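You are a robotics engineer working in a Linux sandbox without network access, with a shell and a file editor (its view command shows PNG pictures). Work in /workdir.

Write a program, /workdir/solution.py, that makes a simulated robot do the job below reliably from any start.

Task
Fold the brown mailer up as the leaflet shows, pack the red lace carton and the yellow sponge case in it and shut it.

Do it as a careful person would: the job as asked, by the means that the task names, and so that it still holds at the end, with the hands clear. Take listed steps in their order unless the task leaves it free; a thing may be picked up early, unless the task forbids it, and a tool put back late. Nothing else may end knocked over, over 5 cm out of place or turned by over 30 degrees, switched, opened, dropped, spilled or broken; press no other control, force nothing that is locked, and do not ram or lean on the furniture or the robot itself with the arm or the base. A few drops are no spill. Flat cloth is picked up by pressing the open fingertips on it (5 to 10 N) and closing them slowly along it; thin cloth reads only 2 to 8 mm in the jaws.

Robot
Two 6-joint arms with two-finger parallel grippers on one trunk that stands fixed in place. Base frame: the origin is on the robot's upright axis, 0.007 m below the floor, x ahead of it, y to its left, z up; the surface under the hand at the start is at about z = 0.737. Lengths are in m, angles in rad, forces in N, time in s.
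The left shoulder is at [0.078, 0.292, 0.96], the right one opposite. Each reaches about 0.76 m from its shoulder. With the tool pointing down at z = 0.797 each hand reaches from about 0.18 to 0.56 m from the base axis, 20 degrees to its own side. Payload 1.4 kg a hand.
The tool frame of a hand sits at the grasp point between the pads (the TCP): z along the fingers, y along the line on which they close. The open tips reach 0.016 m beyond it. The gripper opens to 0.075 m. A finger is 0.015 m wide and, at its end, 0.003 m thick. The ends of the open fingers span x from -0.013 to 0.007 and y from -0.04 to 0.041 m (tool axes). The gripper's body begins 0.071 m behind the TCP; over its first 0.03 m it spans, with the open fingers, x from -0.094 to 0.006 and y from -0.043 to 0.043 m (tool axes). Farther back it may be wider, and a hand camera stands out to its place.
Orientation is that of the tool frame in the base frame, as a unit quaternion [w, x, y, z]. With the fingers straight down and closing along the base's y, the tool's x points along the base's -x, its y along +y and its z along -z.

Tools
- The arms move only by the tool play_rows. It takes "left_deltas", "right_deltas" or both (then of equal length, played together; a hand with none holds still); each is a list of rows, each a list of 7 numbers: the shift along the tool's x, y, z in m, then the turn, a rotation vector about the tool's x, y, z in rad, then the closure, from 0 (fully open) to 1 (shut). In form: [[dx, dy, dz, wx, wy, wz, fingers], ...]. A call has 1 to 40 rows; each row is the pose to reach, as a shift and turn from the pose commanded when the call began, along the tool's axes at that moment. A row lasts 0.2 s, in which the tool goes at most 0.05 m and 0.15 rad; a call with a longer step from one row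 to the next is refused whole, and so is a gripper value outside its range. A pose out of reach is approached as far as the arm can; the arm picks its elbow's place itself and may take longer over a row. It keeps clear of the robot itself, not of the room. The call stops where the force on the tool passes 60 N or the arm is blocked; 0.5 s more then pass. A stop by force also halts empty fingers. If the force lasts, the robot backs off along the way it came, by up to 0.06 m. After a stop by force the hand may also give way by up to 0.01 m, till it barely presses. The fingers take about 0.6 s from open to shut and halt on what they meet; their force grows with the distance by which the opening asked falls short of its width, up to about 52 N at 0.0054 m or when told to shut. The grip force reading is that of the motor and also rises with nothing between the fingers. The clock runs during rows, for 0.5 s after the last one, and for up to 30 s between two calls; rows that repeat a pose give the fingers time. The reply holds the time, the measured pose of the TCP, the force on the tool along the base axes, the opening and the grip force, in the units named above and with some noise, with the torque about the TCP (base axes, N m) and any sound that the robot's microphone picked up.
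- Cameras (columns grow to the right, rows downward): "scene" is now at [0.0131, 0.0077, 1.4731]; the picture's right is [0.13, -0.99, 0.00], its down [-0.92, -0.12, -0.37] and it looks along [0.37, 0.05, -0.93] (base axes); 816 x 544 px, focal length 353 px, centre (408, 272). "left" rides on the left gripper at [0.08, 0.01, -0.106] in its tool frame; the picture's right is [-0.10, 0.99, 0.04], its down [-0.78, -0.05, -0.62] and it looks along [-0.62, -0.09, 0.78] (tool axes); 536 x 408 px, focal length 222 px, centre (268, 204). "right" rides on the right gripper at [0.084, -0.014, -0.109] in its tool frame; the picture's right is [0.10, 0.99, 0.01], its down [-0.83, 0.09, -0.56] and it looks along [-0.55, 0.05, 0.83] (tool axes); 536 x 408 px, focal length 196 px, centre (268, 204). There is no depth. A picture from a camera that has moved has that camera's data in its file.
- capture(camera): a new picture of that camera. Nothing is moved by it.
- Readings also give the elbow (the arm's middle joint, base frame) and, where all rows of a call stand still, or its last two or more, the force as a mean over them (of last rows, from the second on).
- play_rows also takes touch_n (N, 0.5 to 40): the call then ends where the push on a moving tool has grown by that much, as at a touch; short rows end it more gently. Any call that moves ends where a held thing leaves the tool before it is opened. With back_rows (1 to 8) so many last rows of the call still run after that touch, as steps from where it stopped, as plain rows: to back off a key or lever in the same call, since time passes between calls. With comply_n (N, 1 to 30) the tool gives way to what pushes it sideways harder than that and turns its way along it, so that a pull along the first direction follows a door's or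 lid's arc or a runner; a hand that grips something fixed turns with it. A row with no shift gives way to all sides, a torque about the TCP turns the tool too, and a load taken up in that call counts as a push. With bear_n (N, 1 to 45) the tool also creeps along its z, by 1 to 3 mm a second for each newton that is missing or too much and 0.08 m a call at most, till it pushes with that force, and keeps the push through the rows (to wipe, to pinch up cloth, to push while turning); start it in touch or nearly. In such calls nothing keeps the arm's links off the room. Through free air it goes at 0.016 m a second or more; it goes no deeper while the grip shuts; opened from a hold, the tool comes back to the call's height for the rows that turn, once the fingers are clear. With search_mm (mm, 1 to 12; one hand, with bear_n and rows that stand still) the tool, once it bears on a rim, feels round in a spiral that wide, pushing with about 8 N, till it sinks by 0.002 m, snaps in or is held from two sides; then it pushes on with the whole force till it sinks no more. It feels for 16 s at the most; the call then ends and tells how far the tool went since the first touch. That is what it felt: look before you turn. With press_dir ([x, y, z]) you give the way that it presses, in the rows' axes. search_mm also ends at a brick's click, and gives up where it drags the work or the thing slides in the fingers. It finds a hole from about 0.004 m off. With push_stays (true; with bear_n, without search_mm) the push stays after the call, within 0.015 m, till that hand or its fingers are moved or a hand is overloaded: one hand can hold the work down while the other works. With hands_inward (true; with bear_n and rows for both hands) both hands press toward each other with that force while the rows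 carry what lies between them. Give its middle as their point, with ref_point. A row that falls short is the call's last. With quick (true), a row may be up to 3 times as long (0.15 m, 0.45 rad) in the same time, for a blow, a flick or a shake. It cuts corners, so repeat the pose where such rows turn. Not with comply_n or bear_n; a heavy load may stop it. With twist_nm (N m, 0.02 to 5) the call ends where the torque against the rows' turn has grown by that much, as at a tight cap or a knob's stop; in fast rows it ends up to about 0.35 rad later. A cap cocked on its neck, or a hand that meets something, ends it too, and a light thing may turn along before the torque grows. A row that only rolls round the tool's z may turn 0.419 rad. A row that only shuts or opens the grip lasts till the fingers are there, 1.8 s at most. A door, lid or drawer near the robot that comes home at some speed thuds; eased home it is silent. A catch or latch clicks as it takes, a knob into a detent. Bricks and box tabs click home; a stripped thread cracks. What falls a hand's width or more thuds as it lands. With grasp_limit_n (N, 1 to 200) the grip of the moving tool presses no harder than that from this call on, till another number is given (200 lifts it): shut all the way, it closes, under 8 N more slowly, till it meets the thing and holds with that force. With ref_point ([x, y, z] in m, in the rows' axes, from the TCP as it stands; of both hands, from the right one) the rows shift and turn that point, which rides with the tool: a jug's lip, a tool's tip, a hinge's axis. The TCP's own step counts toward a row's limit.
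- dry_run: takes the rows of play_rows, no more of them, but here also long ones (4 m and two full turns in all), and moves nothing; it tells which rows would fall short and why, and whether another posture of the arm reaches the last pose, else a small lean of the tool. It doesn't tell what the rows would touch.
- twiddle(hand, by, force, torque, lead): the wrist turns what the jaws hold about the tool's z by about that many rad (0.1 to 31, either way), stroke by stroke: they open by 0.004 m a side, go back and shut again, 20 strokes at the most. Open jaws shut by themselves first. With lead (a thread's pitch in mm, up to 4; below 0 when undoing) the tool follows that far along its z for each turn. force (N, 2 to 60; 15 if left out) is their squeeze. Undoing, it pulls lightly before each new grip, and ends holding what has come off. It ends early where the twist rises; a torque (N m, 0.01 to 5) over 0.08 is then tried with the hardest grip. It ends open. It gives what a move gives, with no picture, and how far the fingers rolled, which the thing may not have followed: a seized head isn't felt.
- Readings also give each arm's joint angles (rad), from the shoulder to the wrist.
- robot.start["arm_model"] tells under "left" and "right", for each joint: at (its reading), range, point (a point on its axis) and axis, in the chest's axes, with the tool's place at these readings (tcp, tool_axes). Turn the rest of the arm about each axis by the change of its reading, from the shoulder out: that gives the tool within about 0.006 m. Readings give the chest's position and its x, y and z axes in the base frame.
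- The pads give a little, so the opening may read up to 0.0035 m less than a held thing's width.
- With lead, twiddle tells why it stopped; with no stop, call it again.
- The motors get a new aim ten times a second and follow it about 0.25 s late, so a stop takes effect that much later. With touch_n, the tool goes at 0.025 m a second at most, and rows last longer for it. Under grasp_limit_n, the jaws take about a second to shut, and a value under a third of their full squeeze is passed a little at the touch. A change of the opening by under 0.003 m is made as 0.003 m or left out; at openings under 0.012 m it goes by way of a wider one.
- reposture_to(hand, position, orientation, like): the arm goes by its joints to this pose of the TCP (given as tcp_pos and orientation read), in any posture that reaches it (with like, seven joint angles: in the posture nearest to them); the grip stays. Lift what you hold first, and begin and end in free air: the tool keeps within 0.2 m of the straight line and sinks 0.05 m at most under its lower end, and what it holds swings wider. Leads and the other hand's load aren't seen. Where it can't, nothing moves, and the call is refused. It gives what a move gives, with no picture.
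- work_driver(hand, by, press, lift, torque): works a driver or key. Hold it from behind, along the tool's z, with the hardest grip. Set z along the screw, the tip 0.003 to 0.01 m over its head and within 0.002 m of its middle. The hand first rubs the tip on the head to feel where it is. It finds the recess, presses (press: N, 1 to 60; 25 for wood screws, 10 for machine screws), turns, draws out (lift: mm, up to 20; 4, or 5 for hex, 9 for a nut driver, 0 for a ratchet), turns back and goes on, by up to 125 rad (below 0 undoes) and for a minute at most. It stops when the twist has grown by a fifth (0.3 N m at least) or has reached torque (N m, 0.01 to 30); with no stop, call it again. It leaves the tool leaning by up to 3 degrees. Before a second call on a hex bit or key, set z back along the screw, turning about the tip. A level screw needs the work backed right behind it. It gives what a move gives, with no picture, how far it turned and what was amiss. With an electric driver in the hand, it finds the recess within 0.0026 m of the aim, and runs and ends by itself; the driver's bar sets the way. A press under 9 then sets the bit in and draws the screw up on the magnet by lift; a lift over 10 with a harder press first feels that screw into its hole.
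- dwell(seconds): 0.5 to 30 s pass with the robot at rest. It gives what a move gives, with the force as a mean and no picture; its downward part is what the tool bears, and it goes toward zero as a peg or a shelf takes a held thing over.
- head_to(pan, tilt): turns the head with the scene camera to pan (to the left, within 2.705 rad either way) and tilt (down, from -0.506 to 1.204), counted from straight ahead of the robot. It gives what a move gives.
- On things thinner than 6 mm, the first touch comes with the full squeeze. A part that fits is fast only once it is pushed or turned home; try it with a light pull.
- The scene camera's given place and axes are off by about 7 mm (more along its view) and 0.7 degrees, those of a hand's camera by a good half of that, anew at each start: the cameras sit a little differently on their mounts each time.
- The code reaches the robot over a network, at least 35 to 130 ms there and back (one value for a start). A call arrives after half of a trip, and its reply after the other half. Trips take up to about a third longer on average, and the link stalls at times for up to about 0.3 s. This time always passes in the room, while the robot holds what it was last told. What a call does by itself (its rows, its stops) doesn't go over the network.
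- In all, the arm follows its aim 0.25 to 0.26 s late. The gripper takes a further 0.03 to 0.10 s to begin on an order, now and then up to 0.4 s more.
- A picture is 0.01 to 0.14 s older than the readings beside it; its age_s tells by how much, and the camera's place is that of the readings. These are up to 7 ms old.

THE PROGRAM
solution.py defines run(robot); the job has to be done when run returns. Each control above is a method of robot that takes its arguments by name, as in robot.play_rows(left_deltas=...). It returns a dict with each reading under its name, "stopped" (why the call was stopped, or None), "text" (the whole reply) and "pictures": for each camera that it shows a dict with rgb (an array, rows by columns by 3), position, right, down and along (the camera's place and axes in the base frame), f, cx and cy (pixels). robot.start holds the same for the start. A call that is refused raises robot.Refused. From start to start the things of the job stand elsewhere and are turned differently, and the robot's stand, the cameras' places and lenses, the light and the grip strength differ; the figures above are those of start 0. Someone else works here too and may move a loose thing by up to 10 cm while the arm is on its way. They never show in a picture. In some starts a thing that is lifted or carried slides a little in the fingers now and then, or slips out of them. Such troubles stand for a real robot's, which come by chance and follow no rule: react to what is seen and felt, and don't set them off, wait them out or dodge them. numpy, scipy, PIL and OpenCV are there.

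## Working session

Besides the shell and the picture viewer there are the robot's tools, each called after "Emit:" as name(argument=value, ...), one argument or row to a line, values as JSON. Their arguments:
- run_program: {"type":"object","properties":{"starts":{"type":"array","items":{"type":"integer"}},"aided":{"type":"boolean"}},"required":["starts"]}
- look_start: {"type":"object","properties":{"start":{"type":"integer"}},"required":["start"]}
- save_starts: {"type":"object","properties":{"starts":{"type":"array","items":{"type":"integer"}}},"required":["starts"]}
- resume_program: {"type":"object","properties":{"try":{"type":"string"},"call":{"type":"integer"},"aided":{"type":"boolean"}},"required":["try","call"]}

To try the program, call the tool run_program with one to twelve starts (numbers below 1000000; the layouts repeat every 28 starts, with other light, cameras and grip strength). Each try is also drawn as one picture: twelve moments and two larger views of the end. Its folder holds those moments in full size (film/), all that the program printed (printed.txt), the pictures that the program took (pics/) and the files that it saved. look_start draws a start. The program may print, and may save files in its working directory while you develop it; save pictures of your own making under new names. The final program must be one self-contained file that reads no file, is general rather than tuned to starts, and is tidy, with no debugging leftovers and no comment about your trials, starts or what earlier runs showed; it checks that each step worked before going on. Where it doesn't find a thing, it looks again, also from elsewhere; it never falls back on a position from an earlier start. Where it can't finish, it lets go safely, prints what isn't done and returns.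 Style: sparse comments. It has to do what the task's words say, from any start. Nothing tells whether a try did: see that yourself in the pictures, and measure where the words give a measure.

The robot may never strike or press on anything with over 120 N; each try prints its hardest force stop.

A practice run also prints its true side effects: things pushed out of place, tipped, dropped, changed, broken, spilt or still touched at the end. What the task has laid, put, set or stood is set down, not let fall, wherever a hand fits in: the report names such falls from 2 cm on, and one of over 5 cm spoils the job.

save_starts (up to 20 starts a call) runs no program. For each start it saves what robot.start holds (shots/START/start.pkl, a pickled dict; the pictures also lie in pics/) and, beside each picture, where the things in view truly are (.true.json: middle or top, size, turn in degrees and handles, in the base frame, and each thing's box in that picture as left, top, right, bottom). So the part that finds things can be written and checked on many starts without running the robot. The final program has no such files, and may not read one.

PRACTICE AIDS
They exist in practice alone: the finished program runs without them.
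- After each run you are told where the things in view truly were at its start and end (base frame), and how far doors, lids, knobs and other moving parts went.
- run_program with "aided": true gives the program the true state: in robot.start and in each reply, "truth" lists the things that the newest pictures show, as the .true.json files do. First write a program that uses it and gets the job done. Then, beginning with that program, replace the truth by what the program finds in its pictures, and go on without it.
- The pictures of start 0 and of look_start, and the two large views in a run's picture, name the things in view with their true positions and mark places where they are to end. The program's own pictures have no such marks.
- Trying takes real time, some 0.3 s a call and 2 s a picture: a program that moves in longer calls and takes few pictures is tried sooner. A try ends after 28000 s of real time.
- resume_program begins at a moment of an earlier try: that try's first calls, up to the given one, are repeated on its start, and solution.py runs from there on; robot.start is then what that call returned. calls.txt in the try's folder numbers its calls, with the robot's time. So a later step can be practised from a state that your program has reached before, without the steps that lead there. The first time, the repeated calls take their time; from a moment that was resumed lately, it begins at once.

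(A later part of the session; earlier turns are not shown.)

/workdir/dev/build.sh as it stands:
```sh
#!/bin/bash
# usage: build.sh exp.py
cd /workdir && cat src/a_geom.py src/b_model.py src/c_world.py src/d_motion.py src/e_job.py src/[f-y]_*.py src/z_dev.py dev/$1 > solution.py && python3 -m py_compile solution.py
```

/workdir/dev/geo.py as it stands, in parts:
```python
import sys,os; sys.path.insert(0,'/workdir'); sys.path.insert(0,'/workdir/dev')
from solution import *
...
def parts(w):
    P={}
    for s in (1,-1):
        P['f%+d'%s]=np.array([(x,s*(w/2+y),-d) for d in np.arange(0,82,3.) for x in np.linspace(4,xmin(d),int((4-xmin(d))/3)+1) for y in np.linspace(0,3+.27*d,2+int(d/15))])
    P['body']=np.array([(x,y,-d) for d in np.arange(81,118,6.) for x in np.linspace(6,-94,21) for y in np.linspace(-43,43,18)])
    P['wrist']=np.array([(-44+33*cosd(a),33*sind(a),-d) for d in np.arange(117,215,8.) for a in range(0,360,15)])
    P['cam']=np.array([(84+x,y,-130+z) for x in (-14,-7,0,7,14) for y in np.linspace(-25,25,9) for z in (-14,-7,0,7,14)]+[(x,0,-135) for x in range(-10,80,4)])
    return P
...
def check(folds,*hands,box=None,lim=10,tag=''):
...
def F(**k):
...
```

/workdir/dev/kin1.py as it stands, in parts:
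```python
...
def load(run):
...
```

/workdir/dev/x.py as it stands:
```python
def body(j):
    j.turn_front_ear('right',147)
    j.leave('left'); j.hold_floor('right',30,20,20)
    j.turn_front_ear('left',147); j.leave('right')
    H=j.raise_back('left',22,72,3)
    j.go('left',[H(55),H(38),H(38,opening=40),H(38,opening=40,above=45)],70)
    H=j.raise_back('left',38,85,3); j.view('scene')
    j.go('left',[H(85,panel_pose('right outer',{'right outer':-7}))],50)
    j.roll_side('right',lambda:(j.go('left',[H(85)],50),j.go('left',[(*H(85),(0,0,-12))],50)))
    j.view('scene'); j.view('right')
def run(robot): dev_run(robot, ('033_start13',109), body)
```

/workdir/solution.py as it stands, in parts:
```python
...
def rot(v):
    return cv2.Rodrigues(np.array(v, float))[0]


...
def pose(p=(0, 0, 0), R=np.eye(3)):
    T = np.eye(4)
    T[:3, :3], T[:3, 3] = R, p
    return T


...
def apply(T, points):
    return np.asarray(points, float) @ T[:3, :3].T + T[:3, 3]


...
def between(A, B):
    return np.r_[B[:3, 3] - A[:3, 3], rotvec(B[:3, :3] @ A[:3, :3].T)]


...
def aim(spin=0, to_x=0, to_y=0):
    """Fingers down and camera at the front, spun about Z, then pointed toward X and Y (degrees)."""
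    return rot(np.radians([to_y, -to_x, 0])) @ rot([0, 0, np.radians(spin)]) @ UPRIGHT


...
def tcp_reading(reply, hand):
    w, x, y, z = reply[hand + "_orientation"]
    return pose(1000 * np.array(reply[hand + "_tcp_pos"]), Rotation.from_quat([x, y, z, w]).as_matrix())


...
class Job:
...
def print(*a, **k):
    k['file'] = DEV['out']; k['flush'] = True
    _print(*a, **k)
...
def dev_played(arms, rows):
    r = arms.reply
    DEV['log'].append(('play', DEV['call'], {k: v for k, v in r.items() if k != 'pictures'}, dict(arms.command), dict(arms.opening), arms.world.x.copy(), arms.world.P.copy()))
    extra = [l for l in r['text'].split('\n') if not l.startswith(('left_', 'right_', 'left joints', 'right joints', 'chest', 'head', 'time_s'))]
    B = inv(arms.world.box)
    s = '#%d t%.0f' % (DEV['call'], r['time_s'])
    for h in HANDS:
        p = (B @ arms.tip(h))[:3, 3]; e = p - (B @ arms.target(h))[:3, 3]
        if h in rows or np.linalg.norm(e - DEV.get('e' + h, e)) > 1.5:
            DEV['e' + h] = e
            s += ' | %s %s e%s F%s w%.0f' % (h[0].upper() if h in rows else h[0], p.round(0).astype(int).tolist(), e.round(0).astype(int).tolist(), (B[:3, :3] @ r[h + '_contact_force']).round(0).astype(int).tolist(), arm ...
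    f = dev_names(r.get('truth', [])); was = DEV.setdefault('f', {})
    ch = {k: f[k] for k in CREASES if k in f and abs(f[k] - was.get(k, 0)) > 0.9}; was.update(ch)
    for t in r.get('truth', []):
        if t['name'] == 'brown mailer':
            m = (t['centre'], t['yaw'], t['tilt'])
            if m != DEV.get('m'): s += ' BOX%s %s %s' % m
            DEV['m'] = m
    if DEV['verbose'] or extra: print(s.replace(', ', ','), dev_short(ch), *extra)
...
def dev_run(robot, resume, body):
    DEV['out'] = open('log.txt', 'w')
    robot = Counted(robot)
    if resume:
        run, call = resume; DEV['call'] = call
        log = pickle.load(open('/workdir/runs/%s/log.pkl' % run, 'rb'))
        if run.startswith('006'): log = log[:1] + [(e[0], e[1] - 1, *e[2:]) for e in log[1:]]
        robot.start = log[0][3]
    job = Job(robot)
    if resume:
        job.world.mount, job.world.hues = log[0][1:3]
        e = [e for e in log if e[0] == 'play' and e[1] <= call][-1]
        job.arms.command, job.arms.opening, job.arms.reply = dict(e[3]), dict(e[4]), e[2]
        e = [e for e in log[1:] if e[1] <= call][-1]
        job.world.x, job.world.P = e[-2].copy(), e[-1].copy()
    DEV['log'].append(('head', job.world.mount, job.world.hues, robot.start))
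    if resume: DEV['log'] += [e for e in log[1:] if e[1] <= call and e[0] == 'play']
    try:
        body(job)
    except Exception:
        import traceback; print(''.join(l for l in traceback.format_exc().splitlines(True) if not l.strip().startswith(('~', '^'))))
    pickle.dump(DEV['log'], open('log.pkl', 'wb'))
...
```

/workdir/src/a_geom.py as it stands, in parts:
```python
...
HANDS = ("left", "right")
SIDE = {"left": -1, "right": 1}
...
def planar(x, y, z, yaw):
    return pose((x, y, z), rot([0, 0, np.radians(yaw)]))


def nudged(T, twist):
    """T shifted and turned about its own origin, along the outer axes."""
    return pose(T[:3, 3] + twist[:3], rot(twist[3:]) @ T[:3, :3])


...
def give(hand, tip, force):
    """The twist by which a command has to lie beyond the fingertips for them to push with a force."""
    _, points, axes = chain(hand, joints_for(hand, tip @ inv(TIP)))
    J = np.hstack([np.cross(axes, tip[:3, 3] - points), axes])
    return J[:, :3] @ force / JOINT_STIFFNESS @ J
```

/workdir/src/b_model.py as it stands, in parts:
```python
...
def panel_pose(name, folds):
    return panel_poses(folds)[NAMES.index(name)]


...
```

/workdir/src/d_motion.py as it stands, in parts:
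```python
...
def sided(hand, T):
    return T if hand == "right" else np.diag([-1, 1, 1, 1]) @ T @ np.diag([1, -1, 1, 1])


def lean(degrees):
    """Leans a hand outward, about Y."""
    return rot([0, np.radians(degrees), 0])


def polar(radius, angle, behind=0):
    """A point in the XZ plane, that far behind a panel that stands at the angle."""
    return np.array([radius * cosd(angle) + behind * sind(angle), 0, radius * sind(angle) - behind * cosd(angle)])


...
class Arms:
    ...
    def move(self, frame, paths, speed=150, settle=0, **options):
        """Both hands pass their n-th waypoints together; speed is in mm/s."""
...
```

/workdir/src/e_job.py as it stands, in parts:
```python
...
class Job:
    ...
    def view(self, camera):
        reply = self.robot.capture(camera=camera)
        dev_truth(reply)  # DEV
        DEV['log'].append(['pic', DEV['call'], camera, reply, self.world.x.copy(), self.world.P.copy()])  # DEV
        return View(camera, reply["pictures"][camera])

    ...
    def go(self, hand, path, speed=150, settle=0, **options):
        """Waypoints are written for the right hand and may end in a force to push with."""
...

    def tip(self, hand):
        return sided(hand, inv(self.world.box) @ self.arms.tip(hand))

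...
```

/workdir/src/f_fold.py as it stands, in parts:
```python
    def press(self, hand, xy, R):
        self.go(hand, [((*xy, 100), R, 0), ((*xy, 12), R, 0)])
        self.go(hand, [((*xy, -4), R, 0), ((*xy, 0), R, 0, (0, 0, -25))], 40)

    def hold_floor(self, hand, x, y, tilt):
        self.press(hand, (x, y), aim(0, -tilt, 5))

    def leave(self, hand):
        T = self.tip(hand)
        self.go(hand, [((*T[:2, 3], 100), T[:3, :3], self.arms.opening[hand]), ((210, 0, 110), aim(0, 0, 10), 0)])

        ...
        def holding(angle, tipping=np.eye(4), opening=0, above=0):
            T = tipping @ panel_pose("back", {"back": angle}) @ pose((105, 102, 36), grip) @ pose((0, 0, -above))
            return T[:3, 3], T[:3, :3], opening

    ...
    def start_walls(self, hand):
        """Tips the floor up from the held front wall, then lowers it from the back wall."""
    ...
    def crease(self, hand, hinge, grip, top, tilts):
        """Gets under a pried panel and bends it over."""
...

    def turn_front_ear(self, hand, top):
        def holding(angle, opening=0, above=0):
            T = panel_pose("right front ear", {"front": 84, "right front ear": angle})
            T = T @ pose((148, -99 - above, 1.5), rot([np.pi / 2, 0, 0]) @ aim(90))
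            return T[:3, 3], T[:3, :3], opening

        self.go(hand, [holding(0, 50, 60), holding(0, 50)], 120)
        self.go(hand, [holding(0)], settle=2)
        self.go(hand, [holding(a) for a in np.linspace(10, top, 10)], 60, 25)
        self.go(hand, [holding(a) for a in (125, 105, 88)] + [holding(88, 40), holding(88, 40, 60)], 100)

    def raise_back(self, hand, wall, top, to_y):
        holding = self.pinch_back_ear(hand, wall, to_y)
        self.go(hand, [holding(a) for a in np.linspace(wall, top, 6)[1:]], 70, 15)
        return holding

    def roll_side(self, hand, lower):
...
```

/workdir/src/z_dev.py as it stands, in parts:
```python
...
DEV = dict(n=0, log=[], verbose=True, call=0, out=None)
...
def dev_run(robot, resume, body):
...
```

Emit:
resume_program(
  try="033_start13",
  call=109,
  aided=true,
)

```text
start 13: the program ran to its end; ended at 254 s after 2 calls; force stops 0; side effects: mailer is still touched; mailer right front ear is still touched; picture: runs/034_start13/film.png
truly, at the start (base frame, m): brown mailer middle [0.386, 0.013, 0.733], turned -95.0 degrees; red lace carton middle [0.41, 0.41, 0.741], turned 165.0 degrees; brown mailer inside top [0.39, 0.013, 0.735], turned -95.0 degrees; yellow sponge case middle [0.406, -0.316, 0.741], turned -24.0 degrees; brown mailer right front ear middle [0.278, -0.113, 0.733], turned to -0.0 degrees (shut 90.0, open 0.0); brown mailer left wall top middle [0.402, 0.187, 0.733], turned to 0.0 degrees (shut 90.0, open 0.0); brown mailer left outer wall middle [0.399, 0.152, 0.733], turned to 0.0 degrees (shut 90.0, open 0.0); brown mailer left front ear middle [0.302, 0.156, 0.733], turned to -0.0 degrees (shut 90.0, open 0.0); brown mailer right outer wall middle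 [0.374, -0.126, 0.733], turned to 0.0 degrees (shut 90.0, open 0.0); brown mailer left inner wall middle [0.405, 0.221, 0.733], turned to 0.0 degrees (shut 90.0, open 0.0); brown mailer right wall top middle [0.371, -0.161, 0.733], turned to 0.0 degrees (shut 90.0, open 0.0); brown mailer right inner wall middle [0.368, -0.195, 0.733], turned to 0.0 degrees (shut 90.0, open 0.0); brown mailer front wall middle [0.289, 0.022, 0.733], turned to 0.0 degrees (shut 90.0, open 0.0); brown mailer left back ear middle [0.495, 0.139, 0.733], turned to 0.0 degrees (shut 90.0, open 0.0); brown mailer right back ear middle [0.471, -0.13, 0.733], turned to 0.0 degrees (shut 90.0, open 0.0); brown mailer back wall middle [0.484, 0.004, 0.733], turned to -0.0 degrees (shut 90.0, open 0.0)
truly, at the end (base frame, m): brown mailer middle [0.387, 0.012, 0.733], turned -95.0 degrees; red lace carton middle [0.41, 0.41, 0.741], turned 165.0 degrees; brown mailer inside top [0.391, 0.012, 0.735], turned -95.0 degrees; yellow sponge case middle [0.406, -0.316, 0.741], turned -24.0 degrees; brown mailer right front ear middle [0.304, -0.116, 0.763], turned to -0.1 degrees (shut 90.0, open 0.0); brown mailer back wall middle [0.482, 0.003, 0.745], turned to 22.0 degrees (shut 90.0, open 0.0); brown mailer right outer wall middle [0.374, -0.127, 0.733], turned to 0.0 degrees (shut 90.0, open 0.0); brown mailer right wall top middle [0.37, -0.162, 0.733], turned to -0.1 degrees (shut 90.0, open 0.0); brown mailer front wall middle [0.317, 0.019, 0.764], turned to 83.4 degrees (shut 90.0, open 0.0); brown mailer left back ear middle [0.48, 0.11, 0.772], turned to 87.3 degrees (shut 90.0, open 0.0); brown mailer right inner wall middle [0.367, -0.196, 0.733], turned to 0.1 degrees (shut 90.0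, open 0.0); brown mailer left outer wall middle [0.4, 0.151, 0.733], turned to 0.0 degrees (shut 90.0, open 0.0); brown mailer left front ear middle [0.329, 0.153, 0.763], turned to -0.7 degrees (shut 90.0, open 0.0); brown mailer left wall top middle [0.403, 0.186, 0.733], turned to -0.1 degrees (shut 90.0, open 0.0); brown mailer right back ear middle [0.46, -0.103, 0.772], turned to 84.3 degrees (shut 90.0, open 0.0); brown mailer lid middle [0.571, -0.005, 0.781], turned to -0.1 degrees (shut 90.0, open 0.0)
truly, parts that move: brown mailer right front ear turns from 90 (shut) to 0 (open) degrees: -0 at the start, -6.7 to 0.1 on the way, -0.1 at the end; brown mailer left wall top turns from 90 (shut) to 0 (open) degrees: 0 at the start, -0.1 to 0 on the way, -0.1 at the end; brown mailer left outer wall turns from 90 (shut) to 0 (open) degrees: 0 at the start, 0 to 0.8 on the way, 0 at the end; brown mailer left front ear turns from 90 (shut) to 0 (open) degrees: -0 at the start, -6.7 to -0 on the way, -0.7 at the end; brown mailer right outer wall turns from 90 (shut) to 0 (open) degrees: 0 at the start, 0 to 5.7 on the way, 0 at the end; brown mailer left inner wall turns from 90 (shut) to 0 (open) degrees: 0 at the start, 0 to 0.1 on the way, 0.1 at the end; brown mailer right wall top turns from 90 (shut) to 0 (open) degrees: 0 at the start, -0.1 to 0 on the way, -0.1 at the end; brown mailer right inner wall turns from 90 (shut) to 0 (open) degrees: 0 at the start, 0 to 0.1 on the way, 0.1 at the end
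```

```bash
cd /workdir; dev/log
```

```text
/workdir/runs/034_start13
#110 t252 | R [149,-70,34] e[1,-1,0] F[0,-2,2] w50 BOX[0.387,0.012,0.733] -95.0 0 front=80 back=22 Lbe=87 Rbe=84
#111 t254 | R [149,-69,33] e[1,0,-1] F[2,-1,2] w2 front=83
right [[  0.9  -0.3   0.1 344.4]
 [ -0.3  -0.9  -0.  -97.6]
 [  0.1  -0.   -1.  788.6]
 [  0.    0.    0.    1. ]] [ 0.8  0.4  2.1  0.5  1.7 -2.1]
Traceback (most recent call last):
  File "solution.py", line 783, in dev_run
    body(job)
  File "solution.py", line 801, in body
    j.turn_front_ear('right',147)
  File "solution.py", line 672, in turn_front_ear
    self.go(hand, [holding(a) for a in np.linspace(10, top, 10)], 60, 25)
  File "solution.py", line 562, in go
    self.arms.move(np.eye(4), {hand: waypoints}, speed, settle, **options)
  File "solution.py", line 513, in move
    rows = {h: [(self.world.command_for(h, T @ inv(TIP)), opening)
  File "solution.py", line 331, in command_for
    raise Failed(f"a pose is out of the {hand} arm's range")
<run_path>.Failed: a pose is out of the right arm's range
```

```bash
cd /workdir; python3 - <<'EOF'
s=open('/workdir/src/f_fold.py').read()
s=s.replace("pose((148, -99 - above, 1.5), rot([np.pi / 2, 0, 0]) @ aim(90))","pose((140, -103 - above, 1.5), rot([np.pi / 2, 0, 0]) @ aim(-90, -8))")
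s=s.replace("[holding(0, 50, 60), holding(0, 50)]","[holding(10, 60, 60), holding(10, 60)]").replace("[holding(0)], settle","[holding(10)], settle").replace("np.linspace(10, top, 10)","np.linspace(20, top, 10)")
open('/workdir/src/f_fold.py','w').write(s)
s=open('/workdir/dev/x.py').read()
s=s.replace("def body(j):\n","def body(j):\n    j.leave('left'); j.hold_floor('left',70,0,20); j.leave('right')\n").replace("'right',30,20,20","'right',70,0,20")
open('/workdir/dev/x.py','w').write(s)
EOF
dev/build.sh x.py
cat > dev/fake.py <<'EOF'
# ideal robot: checks reach, body and hand-hand clearance of solution.py offline
import sys,os; sys.path.insert(0,'/workdir/dev'); os.makedirs('/tmp/fake',exist_ok=True); os.chdir('/tmp/fake')
import geo, solution as S, numpy as np, pickle, re
from scipy.spatial import cKDTree
class Fake:
    class Refused(Exception): pass
    def __init__(s):
        m=re.search(r"dev_run\(robot, \('(\w+)',(\d+)\)",open('/workdir/solution.py').read())
        L=pickle.load(open('/workdir/runs/%s/log.pkl'%m[1],'rb')); e=[e for e in L if e[0]=='play' and e[1]<=int(m[2])+m[1].startswith('006')][-1]
        s.T,s.w,s.start,s.t,s.n=dict(e[3]),dict(e[4]),None,0,int(m[2])
    def capture(s,camera): s.n+=1; return {}
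    def play_rows(s,**k):
        s.n+=1; T0=dict(s.T); n=len(k.get('left_deltas') or k['right_deltas']); s.t+=.2*n+.7; worst={}
        for i in range(n):
            cl=[]
            for h in S.HANDS:
                if h+'_deltas' in k:
                    r=np.array(k[h+'_deltas'][i]); T=T0[h]@S.pose(1000*r[:3],S.rot(r[3:6])); d=S.between(s.T[h],T)
                    assert np.linalg.norm(d[:3])<50 and np.linalg.norm(d[3:])<.15,d
                    s.T[h]=T; s.w[h]=75*(1-r[6])
                T=s.T[h]@S.TIP; P=geo.parts(s.w[h]); cl.append(S.apply(T,np.vstack(list(P.values()))[::5]))
                for name,v in P.items():
                    v=S.apply(T,v); v=v[(v[:,2]>785)&(v[:,2]<890)]
                    if len(v): worst[h+' '+name]=min(worst.get(h+' '+name,99),v[:,0].min()-175)
            worst['hands']=min(worst.get('hands',99),cKDTree(cl[0]).query(cl[1],distance_upper_bound=40)[0].min()-15)
        bad={k:round(v) for k,v in worst.items() if v<10}
        if bad: print('call',s.n,bad)
        r=dict(stopped=None,text='',time_s=s.t)
        for h in S.HANDS:
            x,y,z,w=S.Rotation.from_matrix(s.T[h][:3,:3]).as_quat()
            r.update({h+'_tcp_pos':s.T[h][:3,3]/1000,h+'_orientation':[w,x,y,z],h+'_width':max(s.w[h],2)/1000,h+'_contact_force':[0,0,0]})
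        return r
S.Job.view=S.Job.look=lambda s,c,*a,**k: s.robot.capture(camera=c) or 100
f=Fake(); S.run(f); t=open('log.txt').read(); i=t.find('Traceback'); print('fake ok, %.0f s'%f.t if i<0 else t[max(0,i-330):])
EOF
python3 dev/fake.py
```

```text
call 110 {'hands': -11}
fake ok, 100 s
```

```bash
cd /workdir; sed -i "s/j.leave('left'); j.hold_floor('left',70,0,20); j.leave('right')/j.leave('right'); j.leave('left'); j.hold_floor('left',70,0,20)/" dev/x.py; dev/build.sh x.py; python3 dev/fake.py
```

```text
fake ok, 99 s
```

Emit:
resume_program(
  try="033_start13",
  call=109,
  aided=true,
)

```text
start 13: the program ran to its end; ended at 350 s after 42 calls; force stops 0; side effects: mailer right front ear is still touched; mailer left back ear is still touched; picture: runs/035_start13/film.png
truly, at the start (base frame, m): brown mailer middle [0.386, 0.013, 0.733], turned -95.0 degrees; red lace carton middle [0.41, 0.41, 0.741], turned 165.0 degrees; brown mailer inside top [0.39, 0.013, 0.735], turned -95.0 degrees; yellow sponge case middle [0.406, -0.316, 0.741], turned -24.0 degrees; brown mailer right front ear middle [0.278, -0.113, 0.733], turned to -0.0 degrees (shut 90.0, open 0.0); brown mailer left wall top middle [0.402, 0.187, 0.733], turned to 0.0 degrees (shut 90.0, open 0.0); brown mailer left outer wall middle [0.399, 0.152, 0.733], turned to 0.0 degrees (shut 90.0, open 0.0); brown mailer left front ear middle [0.302, 0.156, 0.733], turned to -0.0 degrees (shut 90.0, open 0.0); brown mailer right outer wall middle [0.374, -0.126, 0.733], turned to 0.0 degrees (shut 90.0, open 0.0); brown mailer left inner wall middle [0.405, 0.221, 0.733], turned to 0.0 degrees (shut 90.0, open 0.0); brown mailer right wall top middle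 [0.371, -0.161, 0.733], turned to 0.0 degrees (shut 90.0, open 0.0); brown mailer right inner wall middle [0.368, -0.195, 0.733], turned to 0.0 degrees (shut 90.0, open 0.0); brown mailer front wall middle [0.289, 0.022, 0.733], turned to 0.0 degrees (shut 90.0, open 0.0); brown mailer left back ear middle [0.495, 0.139, 0.733], turned to 0.0 degrees (shut 90.0, open 0.0); brown mailer right back ear middle [0.471, -0.13, 0.733], turned to 0.0 degrees (shut 90.0, open 0.0); brown mailer back wall middle [0.484, 0.004, 0.733], turned to -0.0 degrees (shut 90.0, open 0.0)
truly, at the end (base frame, m): brown mailer middle [0.387, 0.012, 0.733], turned -94.0 degrees; red lace carton middle [0.41, 0.41, 0.741], turned 165.0 degrees; brown mailer inside top [0.391, 0.011, 0.735], turned -94.0 degrees; yellow sponge case middle [0.406, -0.316, 0.741], turned -24.0 degrees; brown mailer right front ear middle [0.335, -0.09, 0.769], turned to 89.2 degrees (shut 90.0, open 0.0); brown mailer left back ear middle [0.46, 0.111, 0.776], turned to 89.8 degrees (shut 90.0, open 0.0); brown mailer right outer wall middle [0.376, -0.128, 0.733], turned to 0.2 degrees (shut 90.0, open 0.0); brown mailer left outer wall middle [0.398, 0.151, 0.734], turned to 0.5 degrees (shut 90.0, open 0.0); brown mailer left front ear middle [0.352, 0.122, 0.769], turned to 85.5 degrees (shut 90.0, open 0.0); brown mailer right back ear middle [0.444, -0.101, 0.776], turned to 84.3 degrees (shut 90.0, open 0.0); brown mailer right wall top middle [0.373, -0.163, 0.733], turned to -0.1 degrees (shut 90.0, open 0.0); brown mailer left wall top middle [0.401, 0.186, 0.734], turned to -0.1 degrees (shut 90.0, open 0.0); brown mailer right inner wall middle [0.371, -0.197, 0.734], turned to 0.1 degrees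 (shut 90.0, open 0.0); brown mailer left inner wall middle [0.403, 0.22, 0.734], turned to 0.1 degrees (shut 90.0, open 0.0); brown mailer back wall middle [0.475, 0.005, 0.756], turned to 47.0 degrees (shut 90.0, open 0.0); brown mailer front wall middle [0.314, 0.017, 0.764], turned to 77.8 degrees (shut 90.0, open 0.0)
truly, parts that move: brown mailer right front ear turns from 90 (shut) to 0 (open) degrees: -0 at the start, -0.7 to 146.4 on the way, 89.2 at the end; brown mailer left wall top turns from 90 (shut) to 0 (open) degrees: 0 at the start, -0.1 to 0 on the way, -0.1 at the end; brown mailer left outer wall turns from 90 (shut) to 0 (open) degrees: 0 at the start, 0 to 2.7 on the way, 0.5 at the end; brown mailer left front ear turns from 90 (shut) to 0 (open) degrees: -0 at the start, -0.7 to 146.9 on the way, 85.5 at the end; brown mailer right outer wall turns from 90 (shut) to 0 (open) degrees: 0 at the start, 0 to 0.4 on the way, 0.2 at the end; brown mailer left inner wall turns from 90 (shut) to 0 (open) degrees: 0 at the start, 0 to 0.1 on the way, 0.1 at the end; brown mailer right wall top turns from 90 (shut) to 0 (open) degrees: 0 at the start, -0.1 to 0 on the way, -0.1 at the end; brown mailer right inner wall turns from 90 (shut) to 0 (open) degrees: 0 at the start, 0 to 0.1 on the way, 0.1 at the end
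```

```bash
cd /workdir; dev/log
```

```text
/workdir/runs/035_start13
#110 t253 | R [211,-1,109] e[1,-1,-1] F[-2,4,-1] w0 BOX[0.387,0.012,0.733] -95.0 0 front=80 back=22 Lbe=87 Rbe=84
#111 t256 | L [-209,0,110] e[1,0,0] F[0,4,0] w0 
#112 t258 | L [-71,0,13] e[-1,0,1] F[-2,-6,6] w0 BOX[0.387,0.012,0.734] -95.0 0 
#113 t260 | L [-60,19,2] e[30,25,19] F[5,-4,22] w0 BOX[0.387,0.012,0.735] -95.0 2 back=2 Lbe=102 Louter=1
#114 t264 | R [141,-63,38] e[1,1,0] F[-2,1,1] w60 
#115 t266 | R [141,-63,38] e[1,1,0] F[0,1,0] w2 front=82 Rfe=10
#116 t274 | R [74,-49,41] e[-2,2,1] F[-1,1,0] w2 BOX[0.387,0.012,0.734] -95.0 1 back=1 Rfe=146
#117 t276 | R [74,-49,41] e[-2,2,1] F[-1,1,1] w2 
#118 t280 | R [108,-42,100] e[1,0,-1] F[0,0,-2] w40 BOX[0.387,0.012,0.735] -95.0 1 front=80 Rfe=85
#119 t282 | L [-210,0,110] e[0,0,0] F[0,0,-2] w0 BOX[0.387,0.014,0.74] -96.0 6 back=6 Lbe=87
#120 t284 | R [71,0,12] e[1,0,0] F[1,-2,3] w0 BOX[0.386,0.014,0.736] -96.0 2 Rfe=84
#121 t286 | R [71,4,-2] e[-22,9,17] F[1,-3,22] w0 BOX[0.386,0.014,0.733] -96.0 0 back=0 Rbe=87
#122 t289 | L [-140,-63,41] e[0,1,2] F[0,-1,2] w60 
#123 t291 | L [-139,-65,39] e[0,-1,1] F[-1,2,1] w2 front=84 Lfe=9
#124 t300 | L [-77,-52,42] e[-1,0,2] F[1,3,4] w2 front=85 Lfe=147
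#125 t302 | L [-77,-52,42] e[-1,0,2] F[1,3,5] w2 
#126 t305 | L [-108,-41,100] e[-2,0,-1] F[0,2,-2] w40 front=80 Lfe=86
#127 t308 | R [209,0,108] e[-1,0,-2] F[-2,4,-1] w0 BOX[0.386,0.014,0.739] -96.0 5 front=78 back=5 Rfe=82 Rbe=84
#128 t310 | L [-106,88,48] e[-1,2,2] F[1,1,1] w40 
#129 t312 | L [-105,88,48] e[0,1,1] F[-1,-4,0] w2 BOX[0.388,0.013,0.739] -95.0 5 Lbe=90
#130 t318 | L [-105,43,46] e[0,-2,0] F[0,1,3] w2 BOX[0.387,0.013,0.734] -95.0 1 back=50
#131 t321 | L [-105,59,93] e[0,1,0] F[1,4,-3] w40 BOX[0.392,0.011,0.757] -95.0 21 back=21 Lbe=87
#132 t322 | L [-105,75,52] e[0,1,1] F[0,1,2] w40 
#133 t324 | L [-105,75,52] e[0,2,1] F[-1,-2,-1] w2 Lbe=90
#134 t330 | L [-105,34,39] e[0,-1,0] F[0,1,3] w2 BOX[0.388,0.012,0.734] -95.0 1 back=46
  TRUE [0.388, 0.012, 0.734] -95.0 tilt 1 front=78 back=46 Lfe=86 Lbe=90 Rfe=82
#136 t331 | L [-113,34,39] e[-3,-1,-1] F[1,3,0] w2 BOX[0.393,0.014,0.739] -92.0 3 Lbe=86 Louter=3
#137 t333 | R [236,7,22] e[1,-1,0] F[1,4,-1] w0 
#138 t334 | L [-105,35,41] e[0,-1,1] F[0,0,3] w2 BOX[0.389,0.011,0.735] -95.0 1 Lbe=89 Louter=1
#139 t335 | L [-105,31,36] e[6,15,14] F[-3,-6,15] w2 BOX[0.387,0.012,0.733] -94.0 0 back=47
#140 t337 | R [209,6,72] e[1,-2,0] F[2,4,-1] w0 
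#141 t338 | R [153,6,112] e[0,-2,0] F[1,0,-2] w0 
#142 t340 | R [143,7,97] e[1,-1,0] F[2,-3,0] w75 
#143 t342 | R [109,6,85] e[1,-2,0] F[2,-2,1] w75 
#144 t343 | R [86,7,56] e[2,-1,-1] F[2,-3,4] w60 
#145 t345 | R [87,8,37] e[1,0,1] F[0,1,2] w52 
#146 t346 | R [94,8,25] e[0,0,1] F[4,-3,2] w34 Rfe=85
#147 t347 | R [100,8,22] e[1,0,1] F[2,-3,1] w22 
#148 t348 | R [105,7,19] e[0,-1,0] F[3,-1,1] w10 
#149 t350 | R [106,8,20] e[1,0,0] F[-2,2,0] w1 Rfe=89
  TRUE [0.387, 0.012, 0.733] -94.0 tilt 0 front=78 back=47 Lfe=86 Lbe=90 Rfe=89 Rbe=84
  TRUE [0.387, 0.012, 0.733] -94.0 tilt 0 front=78 back=47 Lfe=86 Lbe=90 Rfe=89 Rbe=84
```

```bash
cd /workdir; cat > /tmp/a.py <<'EOF'
import sys; sys.path.insert(0,'/workdir/dev')
from geo import *
def ear(angle):
    T = panel_pose("right front ear", {"front": 84, "right front ear": angle})@ pose((140, -103, 1.5), rot([np.pi / 2, 0, 0]) @ aim(-90,-8))
    return ('right',T[:3,3],T[:3,:3],3)
FRONT=planar(40,-66.5,0,-90)
def fr(a): return ('right',apply(FRONT,polar(48,a,2)),FRONT[:3,:3]@lean(np.interp(a,(20,70),(5,30)))@aim(180),0)
for hold in (((30,20,3),aim(0,-20,5)),((45,25,3),aim(0,-20,20)),((40,25,3),aim(-30,-15,10)),((40,25,3),aim(-50,-10,0)),((45,25,3),aim(40,-30,20))):
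    H=('left',*hold,0); print()
    check(F(back=42,Bbe=88,front=84,Rfe=147),H,ear(147),lim=15)
    check(F(back=42,Bbe=88,front=84,Rfe=10,Lfe=88),H,ear(10),lim=15)
    check(F(back=55,Bbe=95,front=155),H,fr(155),lim=15)
    check(F(back=30,Bbe=95,front=70),H,fr(70),lim=15)
EOF
python3 /tmp/a.py
```

```text
 L jm1.13 f+1/floor=-1@0 f-1/floor=-0@0 body/Lbe=3@93 R jm0.69 f+1/front=8@27 f+1/Rfe=0@21 f-1/Rfe=-0@21 hands 12
 L jm1.13 f+1/floor=-1@0 f-1/floor=-0@0 body/Lbe=3@93 R jm0.32 f+1/Rfe=-0@21 f-1/Rfe=0@21 hands 113
 L jm1.13 f+1/floor=-1@0 f+1/back=10@63 f+1/lid=2@66 f-1/floor=-0@0 f-1/lid=6@66 body/lid=6@81 body/Lbe=-1@87 body/Lwing=6@81 R jm1.06 f+1/front=-1@0 f-1/front=-1@0 hands 1
 L jm1.13 f+1/floor=-1@0 f-1/floor=-0@0 body/Lbe=-1@87 R jm0.94 f+1/front=1@0 f-1/front=-1@9 hands 3

 L jm1.07 f+1/floor=-1@0 f+1/Lbe=10@78 f-1/floor=-1@0 body/Lbe=4@81 cam/front=9@116 cam/Lfe=11@116 R jm0.69 f+1/front=8@27 f+1/Rfe=0@21 f-1/Rfe=-0@21 hands 14
 L jm1.07 f+1/floor=-1@0 f+1/Lbe=10@78 f-1/floor=-1@0 body/Lfe=6@81 body/Lbe=4@81 cam/front=9@116 cam/Lfe=11@116 R jm0.32 f+1/Rfe=-0@21 f-1/Rfe=0@21 hands 119
 L jm1.07 f+1/floor=-1@0 f+1/Lbe=3@78 f-1/floor=-1@0 body/Lbe=4@81 R jm1.06 f+1/front=-1@0 f-1/front=-1@0 hands 1
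 L jm1.07 f+1/floor=-1@0 f+1/Lbe=6@69 f-1/floor=-1@0 body/Lbe=11@81 cam/front=7@116 cam/Lfe=10@116 R jm0.94 f+1/front=1@0 f-1/front=-1@9 hands 9

 L jm1.03 f+1/floor=-1@0 f+1/Lbe=-1@81 f-1/floor=-0@0 f-1/Lbe=4@66 body/Lbe=-1@81 R jm0.69 f+1/front=8@27 f+1/Rfe=0@21 f-1/Rfe=-0@21 hands 1
 L jm1.03 f+1/floor=-1@0 f+1/Lbe=-1@81 f-1/floor=-0@0 f-1/Lbe=4@66 body/Lbe=-1@81 R jm0.32 f+1/Rfe=-0@21 f-1/Rfe=0@21 hands 66
 L jm1.03 f+1/floor=-1@0 f+1/Lbe=-1@81 f+1/Lwing=14@66 f-1/floor=-0@0 f-1/lid=9@66 f-1/Lbe=5@63 f-1/Lwing=12@66 body/lid=14@81 body/Lbe=0@81 R jm1.06 f+1/front=-1@0 f-1/front=-1@0 hands 1
 L jm1.03 f+1/floor=-1@0 f+1/Lbe=-1@78 f-1/floor=-0@0 f-1/Lbe=-1@72 body/Lbe=1@81 R jm0.94 f+1/front=1@0 f-1/front=-1@9 hands 1

 L jm0.71 f+1/floor=-1@0 f+1/Lbe=-1@81 f-1/floor=-1@0 f-1/Lbe=-1@81 body/Lbe=-1@81 R jm0.69 f+1/front=8@27 f+1/Rfe=0@21 f-1/Rfe=-0@21 hands 0
 L jm0.71 f+1/floor=-1@0 f+1/Lbe=-1@81 f-1/floor=-1@0 f-1/Lbe=-1@81 body/Lbe=-1@81 R jm0.32 f+1/Rfe=-0@21 f-1/Rfe=0@21 hands 55
 L jm0.71 f+1/floor=-1@0 f+1/Lbe=-1@81 f-1/floor=-1@0 f-1/back=5@66 f-1/lid=9@66 f-1/Lbe=-1@78 f-1/Lwing=3@66 body/lid=-1@81 body/Lbe=0@81 body/Lwing=-1@81 R jm1.06 f+1/front=-1@0 f-1/front=-1@0 hands 0
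 L jm0.71 f+1/floor=-1@0 f+1/Lbe=-1@78 f-1/floor=-1@0 f-1/Lbe=-1@81 body/Lbe=-0@81 R jm0.94 f+1/front=1@0 f-1/front=-1@9 hands 31

 L jm0.98 f+1/floor=-1@3 f-1/floor=-1@0 body/Lbe=6@81 cam/front=12@116 cam/Lfe=-1@123 R jm0.69 f+1/front=8@27 f+1/Rfe=0@21 f-1/Rfe=-0@21 hands 14
 L jm0.98 f+1/floor=-1@3 f-1/floor=-1@0 body/Lbe=6@81 cam/front=12@116 cam/Lfe=12@116 R jm0.32 f+1/Rfe=-0@21 f-1/Rfe=0@21 hands 119
 L jm0.98 f+1/floor=-1@3 f+1/Lbe=8@66 f-1/floor=-1@0 f-1/front=10@39 body/Lbe=0@81 R jm1.06 f+1/front=-1@0 f-1/front=-1@0 hands 4
 L jm0.98 f+1/floor=-1@3 f-1/floor=-1@0 body/Lbe=12@81 cam/Lfe=-1@123 R jm0.94 f+1/front=1@0 f-1/front=-1@9 hands 58
```

```bash
cd /workdir; cat > /tmp/a.py <<'EOF'
import sys; sys.path.insert(0,'/workdir/dev')
from geo import *
def ear(angle,h='right'):
    T = panel_pose("right front ear", {"front": 84, "right front ear": angle})@ pose((140, -103, 1.5), rot([np.pi / 2, 0, 0]) @ aim(-90,-8))
    return (h,T[:3,3],T[:3,:3],3)
FRONT=planar(70,-66.5,0,-90)
def fr(a): return ('right',apply(FRONT,polar(48,a,2)),FRONT[:3,:3]@lean(np.interp(a,(20,70),(5,30)))@aim(180,0,-20),0)
for hold in (((25,25,3),aim(0,-10,15)),((25,30,3),aim(20,-10,12))):
    H=('left',*hold,0); print()
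    check(F(back=55,Bbe=95,front=155),H,fr(155),lim=15)
    check(F(back=40,Bbe=95,front=90),H,fr(90),lim=15)
for a,b in ((10,10),(10,80),(10,147),(60,147),(88,147),(88,88)):
    check(F(back=45,Bbe=88,front=84,Lfe=a,Rfe=b),ear(a,'left'),ear(b),lim=15)
EOF
python3 /tmp/a.py
```

```text
 L jm1.19 f+1/floor=-1@0 f-1/floor=-1@0 R jm0.62 f+1/front=-1@0 f-1/front=-1@0 hands 24
 L jm1.19 f+1/floor=-1@0 f-1/floor=-1@0 R jm0.51 f+1/front=-0@0 f-1/front=-1@9 hands 31

 L jm1.08 f+1/floor=-1@0 f+1/lid=14@66 f-1/floor=-1@0 R jm0.62 f+1/front=-1@0 f-1/front=-1@0 hands 36
 L jm1.08 f+1/floor=-1@0 f-1/floor=-1@0 R jm0.51 f+1/front=-0@0 f-1/front=-1@9 hands 61
 L jm0.32 f+1/Lfe=0@21 f-1/Lfe=-0@21 R jm0.32 f+1/Rfe=-0@21 f-1/Rfe=0@21 hands 111
 L jm0.32 f+1/Lfe=0@21 f-1/Lfe=-0@21 R jm0.79 f+1/Rfe=-0@21 f-1/Rfe=0@21 hands 131
 L jm0.32 f+1/Lfe=0@21 f-1/Lfe=-0@21 R jm0.69 f+1/front=8@27 f+1/Rfe=0@21 f-1/Rfe=-0@21 hands 40
 L jm0.89 f+1/Lfe=-0@21 f-1/Lfe=-0@21 R jm0.69 f+1/front=8@27 f+1/Rfe=0@21 f-1/Rfe=-0@21 hands 52
 L jm0.76 f+1/Lfe=-0@21 f-1/Lfe=-0@21 R jm0.69 f+1/front=8@27 f+1/Rfe=0@21 f-1/Rfe=-0@21 hands 24
 L jm0.76 f+1/Lfe=-0@21 f-1/Lfe=-0@21 R jm0.76 f+1/Rfe=-0@21 f-1/Rfe=-0@21 hands 127
```

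```bash
cd /workdir; python3 - <<'EOF'
s=open('/workdir/src/e_job.py').read()
a=s.index("    def go("); b=s.index("    def tip(")
s=s[:a]+'''    def go(self, hands, path, speed=150, settle=0, **options):
        """Waypoints are written for the right hand and may end in a force to push with."""
        box, paths = self.world.box, {}
        for hand in [hands] if hands in HANDS else hands:
            for p, R, opening, *force in path:
                T = box @ sided(hand, pose(p, R))
                if force:
                    T = nudged(T, give(hand, T, box[:3, :3] @ (force[0] * np.array([SIDE[hand], 1, 1]))))
                paths.setdefault(hand, []).append((T[:3, 3], T[:3, :3], opening))
        self.arms.move(np.eye(4), paths, speed, settle, **options)

'''+s[b:]
open('/workdir/src/e_job.py','w').write(s)
s=open('/workdir/src/f_fold.py').read()
a=s.index("    def turn_front_ear"); b=s.index("    def raise_back")
s=s[:a]+'''    def turn_front_ears(self, top):
        def holding(angle, opening=0, above=0):
            T = panel_pose("right front ear", {"front": 85, "right front ear": angle})
            T = T @ pose((140, -103 - above, 1.5), rot([np.pi / 2, 0, 0]) @ aim(-90, -8))
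            return T[:3, 3], T[:3, :3], opening

        self.go(HANDS, [holding(10, 60, 70), holding(10, 60)], 120)
        self.go(HANDS, [holding(10)], settle=2)
        for hand in HANDS:
            self.go(hand, [holding(a) for a in np.linspace(20, top, 10)], 60, 20)
            self.go(hand, [holding(a) for a in (125, 105, 85)], 100)
        self.go(HANDS, [holding(85, 40), holding(85, 40, 70)], 100)

'''+s[b:]
open('/workdir/src/f_fold.py','w').write(s)
EOF
cat > dev/x.py <<'EOF'
def F(j,n): return DEV['f'][n]
def body(j):
    FRONT=planar(70,-66.5,0,-90)
    j.go('right',[((10,-20,80),aim(0,-15,5),0)])
    j.start_walls('left')
    H=j.raise_back('left',F(j,'back'),75,3)
    j.go('left',[H(55),H(40),H(40,opening=40),H(40,opening=40,above=55)],70)
    j.press('left',(25,28),aim(15,-10,13))
    j.go('right',[((150,-120,90),aim(70,0,5),0)])
    j.crease('right',FRONT,aim(180,0,-20),160,(5,30))
    j.leave('right'); j.leave('left')
    j.turn_front_ears(147); j.leave('right'); j.view('scene')
    H=j.raise_back('left',F(j,'back'),85,3); j.view('scene')
    j.go('left',[H(85,panel_pose('right outer',{'right outer':-7}))],50)
    j.roll_side('right',lambda:(j.go('left',[H(85)],50),j.go('left',[(*H(85),(0,0,-12))],50)))
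    j.view('scene'); j.view('right')
def run(robot): dev_run(robot, ('026_start13',90), body)
EOF
dev/build.sh x.py; python3 dev/fake.py
```

```text
 R [67,-89,-9] e[0,0,0] F[0,0,0] w2  
#94 t10 | L [-105,102,36] e[0,0,0] F[0,0,0] w40  
#95 t11 | L [-105,102,36] e[0,0,0] F[0,0,0] w2  
#96 t18 | L [-105,21,150] e[0,0,0] F[0,0,0] w2  
#97 t22 | R [210,0,110] e[0,0,0] F[0,0,0] w2  
#98 t27 | L [-105,61,51] e[0,0,0] F[0,0,0] w2  
#99 t30 | L [-105,60,96] e[0,0,0] F[0,0,0] w40  
Traceback (most recent call last):
  File "/workdir/solution.py", line 786, in dev_run
    body(job)
  File "/workdir/solution.py", line 808, in body
    H=j.raise_back('left',F(j,'back'),75,3)
  File "/workdir/solution.py", line 803, in F
    def F(j,n): return DEV['f'][n]
KeyError: 'back'
```

Emit:
resume_program(
  try="026_start13",
  call=90,
  aided=true,
)

```text
start 13: the program ran to its end; ended at 330 s after 53 calls; force stops 0; side effects: mailer left back ear is still touched; picture: runs/036_start13/film.png
truly, at the start (base frame, m): brown mailer middle [0.386, 0.013, 0.733], turned -95.0 degrees; red lace carton middle [0.41, 0.41, 0.741], turned 165.0 degrees; brown mailer inside top [0.39, 0.013, 0.735], turned -95.0 degrees; yellow sponge case middle [0.406, -0.316, 0.741], turned -24.0 degrees; brown mailer right front ear middle [0.278, -0.113, 0.733], turned to -0.0 degrees (shut 90.0, open 0.0); brown mailer left wall top middle [0.402, 0.187, 0.733], turned to 0.0 degrees (shut 90.0, open 0.0); brown mailer left outer wall middle [0.399, 0.152, 0.733], turned to 0.0 degrees (shut 90.0, open 0.0); brown mailer left front ear middle [0.302, 0.156, 0.733], turned to -0.0 degrees (shut 90.0, open 0.0); brown mailer right outer wall middle [0.374, -0.126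, 0.733], turned to 0.0 degrees (shut 90.0, open 0.0); brown mailer left inner wall middle [0.405, 0.221, 0.733], turned to 0.0 degrees (shut 90.0, open 0.0); brown mailer right wall top middle [0.371, -0.161, 0.733], turned to 0.0 degrees (shut 90.0, open 0.0); brown mailer right inner wall middle [0.368, -0.195, 0.733], turned to 0.0 degrees (shut 90.0, open 0.0); brown mailer front wall middle [0.289, 0.022, 0.733], turned to 0.0 degrees (shut 90.0, open 0.0); brown mailer left back ear middle [0.495, 0.139, 0.733], turned to 0.0 degrees (shut 90.0, open 0.0); brown mailer right back ear middle [0.471, -0.13, 0.733], turned to 0.0 degrees (shut 90.0, open 0.0); brown mailer back wall middle [0.484, 0.004, 0.733], turned to -0.0 degrees (shut 90.0, open 0.0)
truly, at the end (base frame, m): brown mailer middle [0.37, -0.005, 0.733], turned -91.0 degrees; red lace carton middle [0.41, 0.41, 0.741], turned 165.0 degrees; brown mailer inside top [0.374, -0.005, 0.735], turned -91.0 degrees; yellow sponge case middle [0.406, -0.316, 0.741], turned -24.0 degrees; brown mailer left back ear middle [0.446, 0.102, 0.775], turned to 84.4 degrees (shut 90.0, open 0.0); brown mailer right front ear middle [0.328, -0.115, 0.766], turned to 79.0 degrees (shut 90.0, open 0.0); brown mailer right outer wall middle [0.367, -0.145, 0.733], turned to 0.0 degrees (shut 90.0, open 0.0); brown mailer right back ear middle [0.443, -0.12, 0.774], turned to 71.3 degrees (shut 90.0, open 0.0); brown mailer right wall top middle [0.367, -0.18, 0.733], turned to -0.1 degrees (shut 90.0, open 0.0); brown mailer left outer wall middle [0.372, 0.135, 0.734], turned to 0.5 degrees (shut 90.0, open 0.0); brown mailer left lid wing middle [0.545, 0.113, 0.807], turned to 0.1 degrees (shut 90.0, open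 0.0); brown mailer left front ear middle [0.332, 0.104, 0.766], turned to 83.2 degrees (shut 90.0, open 0.0); brown mailer left wall top middle [0.373, 0.17, 0.734], turned to -0.1 degrees (shut 90.0, open 0.0); brown mailer front wall middle [0.301, -0.004, 0.764], turned to 85.4 degrees (shut 90.0, open 0.0); brown mailer back wall middle [0.462, -0.006, 0.751], turned to 34.6 degrees (shut 90.0, open 0.0); brown mailer right inner wall middle [0.366, -0.214, 0.733], turned to 0.1 degrees (shut 90.0, open 0.0)
truly, parts that move: brown mailer right front ear turns from 90 (shut) to 0 (open) degrees: -0 at the start, -64.3 to 146.7 on the way, 79 at the end; brown mailer left wall top turns from 90 (shut) to 0 (open) degrees: 0 at the start, -0.1 to 0 on the way, -0.1 at the end; brown mailer left outer wall turns from 90 (shut) to 0 (open) degrees: 0 at the start, 0 to 2.9 on the way, 0.5 at the end; brown mailer left front ear turns from 90 (shut) to 0 (open) degrees: -0 at the start, -64.3 to 146.3 on the way, 83.2 at the end; brown mailer right outer wall turns from 90 (shut) to 0 (open) degrees: 0 at the start, -0.2 to 5.7 on the way, 0 at the end; brown mailer left inner wall turns from 90 (shut) to 0 (open) degrees: 0 at the start, 0 to 0.1 on the way, 0.1 at the end; brown mailer right wall top turns from 90 (shut) to 0 (open) degrees: 0 at the start, -0.1 to 0 on the way, -0.1 at the end; brown mailer right inner wall turns from 90 (shut) to 0 (open) degrees: 0 at the start, 0 to 0.1 on the way, 0.1 at the end
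```

```bash
cd /workdir; dev/log
```

```text
/workdir/runs/036_start13
#91 t198 | R [10,-20,78] e[0,0,-2] F[1,0,-3] w0 BOX[0.386,0.013,0.733] -95.0 0 Lbe=87 Rbe=84
#92 t202 | R [60,-82,12] e[0,0,0] F[1,-1,2] w0 
#93 t203 | R [62,-83,0] e[-5,7,9] F[0,0,23] w0 
#94 t206 | L [-106,103,36] e[-1,1,0] F[-2,-7,1] w40 
#95 t207 | L [-106,102,35] e[-1,0,-1] F[1,0,0] w2 Lbe=90
#96 t214 | L [-107,19,147] e[-2,-1,-3] F[1,3,-4] w2 BOX[0.364,0.015,0.783] -95.0 48 front=48 Router=6
#97 t218 | l [-106,21,148] e[-1,0,-2] F[1,2,-2] w2 | R [209,-1,109] e[-1,-1,-1] F[2,-3,-1] w0 BOX[0.361,0.014,0.79] -95.0 42 back=6 Rbe=71 Router=-0
#98 t223 | L [-105,58,49] e[0,-3,-2] F[0,-2,4] w2 BOX[0.382,0.011,0.734] -96.0 1 back=50
#99 t226 | L [-105,62,95] e[0,2,-2] F[3,6,-1] w40 BOX[0.39,0.01,0.757] -96.0 20 front=24 back=20 Lbe=87
#100 t228 | L [-106,87,47] e[-1,0,1] F[-1,-3,3] w40 
#101 t230 | L [-105,88,47] e[0,0,0] F[1,4,2] w2 BOX[0.391,0.011,0.757] -95.0 20 Lbe=90
#102 t236 | L [-105,41,44] e[0,-1,-1] F[-1,1,2] w2 BOX[0.388,0.012,0.735] -95.0 1 back=53
#103 t239 | L [-105,52,100] e[0,2,-2] F[2,3,0] w40 BOX[0.388,0.011,0.733] -95.0 0 back=23 Lbe=87
#104 t241 | L [-26,28,13] e[-1,0,1] F[-1,0,4] w0 
#105 t242 | L [-28,24,0] e[11,10,16] F[-1,-1,29] w0 
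#106 t245 | R [151,-120,90] e[1,0,0] F[-3,1,-1] w0 
#107 t247 | R [70,-140,1] e[0,1,0] F[0,-1,2] w0 
#108 t248 | R [71,-126,1] e[1,-4,0] F[1,-3,1] w0 
#109 t250 | R [72,-112,28] e[2,-10,-4] F[-6,1,-6] w0 front=41
#110 t252 | R [73,-79,41] e[3,-14,-7] F[4,-7,4] w0 front=73
#111 t259 | R [74,-37,13] e[4,-15,-6] F[2,-12,14] w0 front=157 Lfe=-64 Rfe=-64
#112 t262 | R [71,-106,90] e[1,1,0] F[-6,1,-2] w0 front=90 Lfe=-33 Rfe=-33
#113 t265 | R [211,0,110] e[1,0,0] F[1,-2,-1] w0 
#114 t268 | L [-208,-1,110] e[2,-1,0] F[1,5,0] w0 
#115 t271 | L [-140,-69,40] e[0,-6,2] F[-2,-5,10] w60 | R [140,-67,41] e[1,-3,2] F[-1,2,5] w60 BOX[0.392,0.009,0.734] -94.0 0 front=79 Lfe=-26 Rfe=-32
#116 t274 | L [-139,-65,39] e[0,-1,1] F[-1,3,5] w2 | R [139,-65,41] e[-1,-2,2] F[-1,1,4] w2 BOX[0.385,0.01,0.733] -95.0 0 front=86 back=22 Lfe=9 Rfe=10
#117 t282 | L [-72,-51,42] e[4,0,3] F[4,2,6] w2 BOX[0.384,0.011,0.733] -95.0 0 Lfe=146
#118 t285 | L [-107,-34,43] e[1,1,2] F[2,4,3] w2 Lfe=84
#119 t293 | l [-107,-36,42] e[1,-1,1] F[0,1,4] w2 | R [77,-52,44] e[2,-2,4] F[-2,3,6] w2 Rfe=147
#120 t296 | R [108,-38,44] e[0,-3,3] F[-2,4,8] w2 BOX[0.383,0.011,0.733] -95.0 0 Rfe=85
#121 t298 | L [-108,-42,110] e[0,-1,0] F[0,2,-2] w40 | R [109,-40,109] e[0,1,-2] F[0,1,-1] w40 BOX[0.386,0.011,0.757] -95.0 21 front=84
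#122 t300 | R [211,0,110] e[1,0,0] F[-1,3,-1] w0 BOX[0.379,-0.021,0.757] -88.0 21 Rfe=81
  TRUE [0.379, -0.021, 0.757] -88.0 tilt 21 front=84 back=21 Lfe=84 Lbe=87 Rfe=81 Rbe=71
#124 t302 | L [-104,87,48] e[1,0,1] F[-1,-1,2] w40 Lbe=86
#125 t304 | L [-96,90,51] e[9,3,5] F[4,5,6] w2 BOX[0.368,-0.001,0.757] -94.0 21 Lbe=88 Louter=3
#126 t310 | L [-97,51,67] e[8,15,27] F[1,0,9] w2 BOX[0.367,-0.003,0.733] -92.0 0 back=36 Lbe=85 Louter=1
  TRUE [0.367, -0.003, 0.733] -92.0 tilt 0 back=36 Lfe=83 Lbe=85 Louter=1 Rfe=81 Rbe=71
#128 t311 | L [-103,50,67] e[7,14,27] F[1,2,7] w2 BOX[0.374,-0.007,0.733] -88.0 0 Lbe=77
#129 t313 | R [235,9,22] e[0,1,0] F[0,-1,2] w0 
#130 t314 | L [-99,50,67] e[6,15,27] F[-2,-5,6] w2 BOX[0.373,-0.006,0.733] -89.0 0 Lbe=83
#131 t315 | L [-98,50,64] e[13,30,49] F[-3,-6,19] w2 BOX[0.371,-0.005,0.733] -90.0 0 back=35 Lbe=84
#132 t317 | R [208,8,73] e[0,0,0] F[1,4,-2] w0 BOX[0.37,-0.005,0.733] -91.0 0 
#133 t318 | R [154,7,112] e[1,-1,0] F[2,0,-2] w0 
#134 t320 | R [144,8,99] e[1,0,1] F[0,1,0] w75 
#135 t321 | R [109,7,84] e[1,-1,-1] F[2,-3,1] w75 
#136 t323 | R [85,7,56] e[1,-1,-1] F[2,-1,3] w59 
#137 t324 | R [86,10,38] e[0,2,2] F[1,-1,3] w52 front=85
#138 t326 | R [94,9,25] e[0,1,1] F[2,-2,1] w34 Rfe=80
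#139 t327 | R [99,8,21] e[0,0,0] F[2,-1,1] w22 Rfe=79
#140 t328 | R [105,8,19] e[0,0,0] F[2,-1,0] w11 
#141 t330 | R [105,8,20] e[0,0,0] F[-1,2,-1] w0 
  TRUE [0.37, -0.005, 0.733] -91.0 tilt 0 front=85 back=35 Lfe=83 Lbe=84 Rfe=79 Rbe=71
  TRUE [0.37, -0.005, 0.733] -91.0 tilt 0 front=85 back=35 Lfe=83 Lbe=84 Rfe=79 Rbe=71
```

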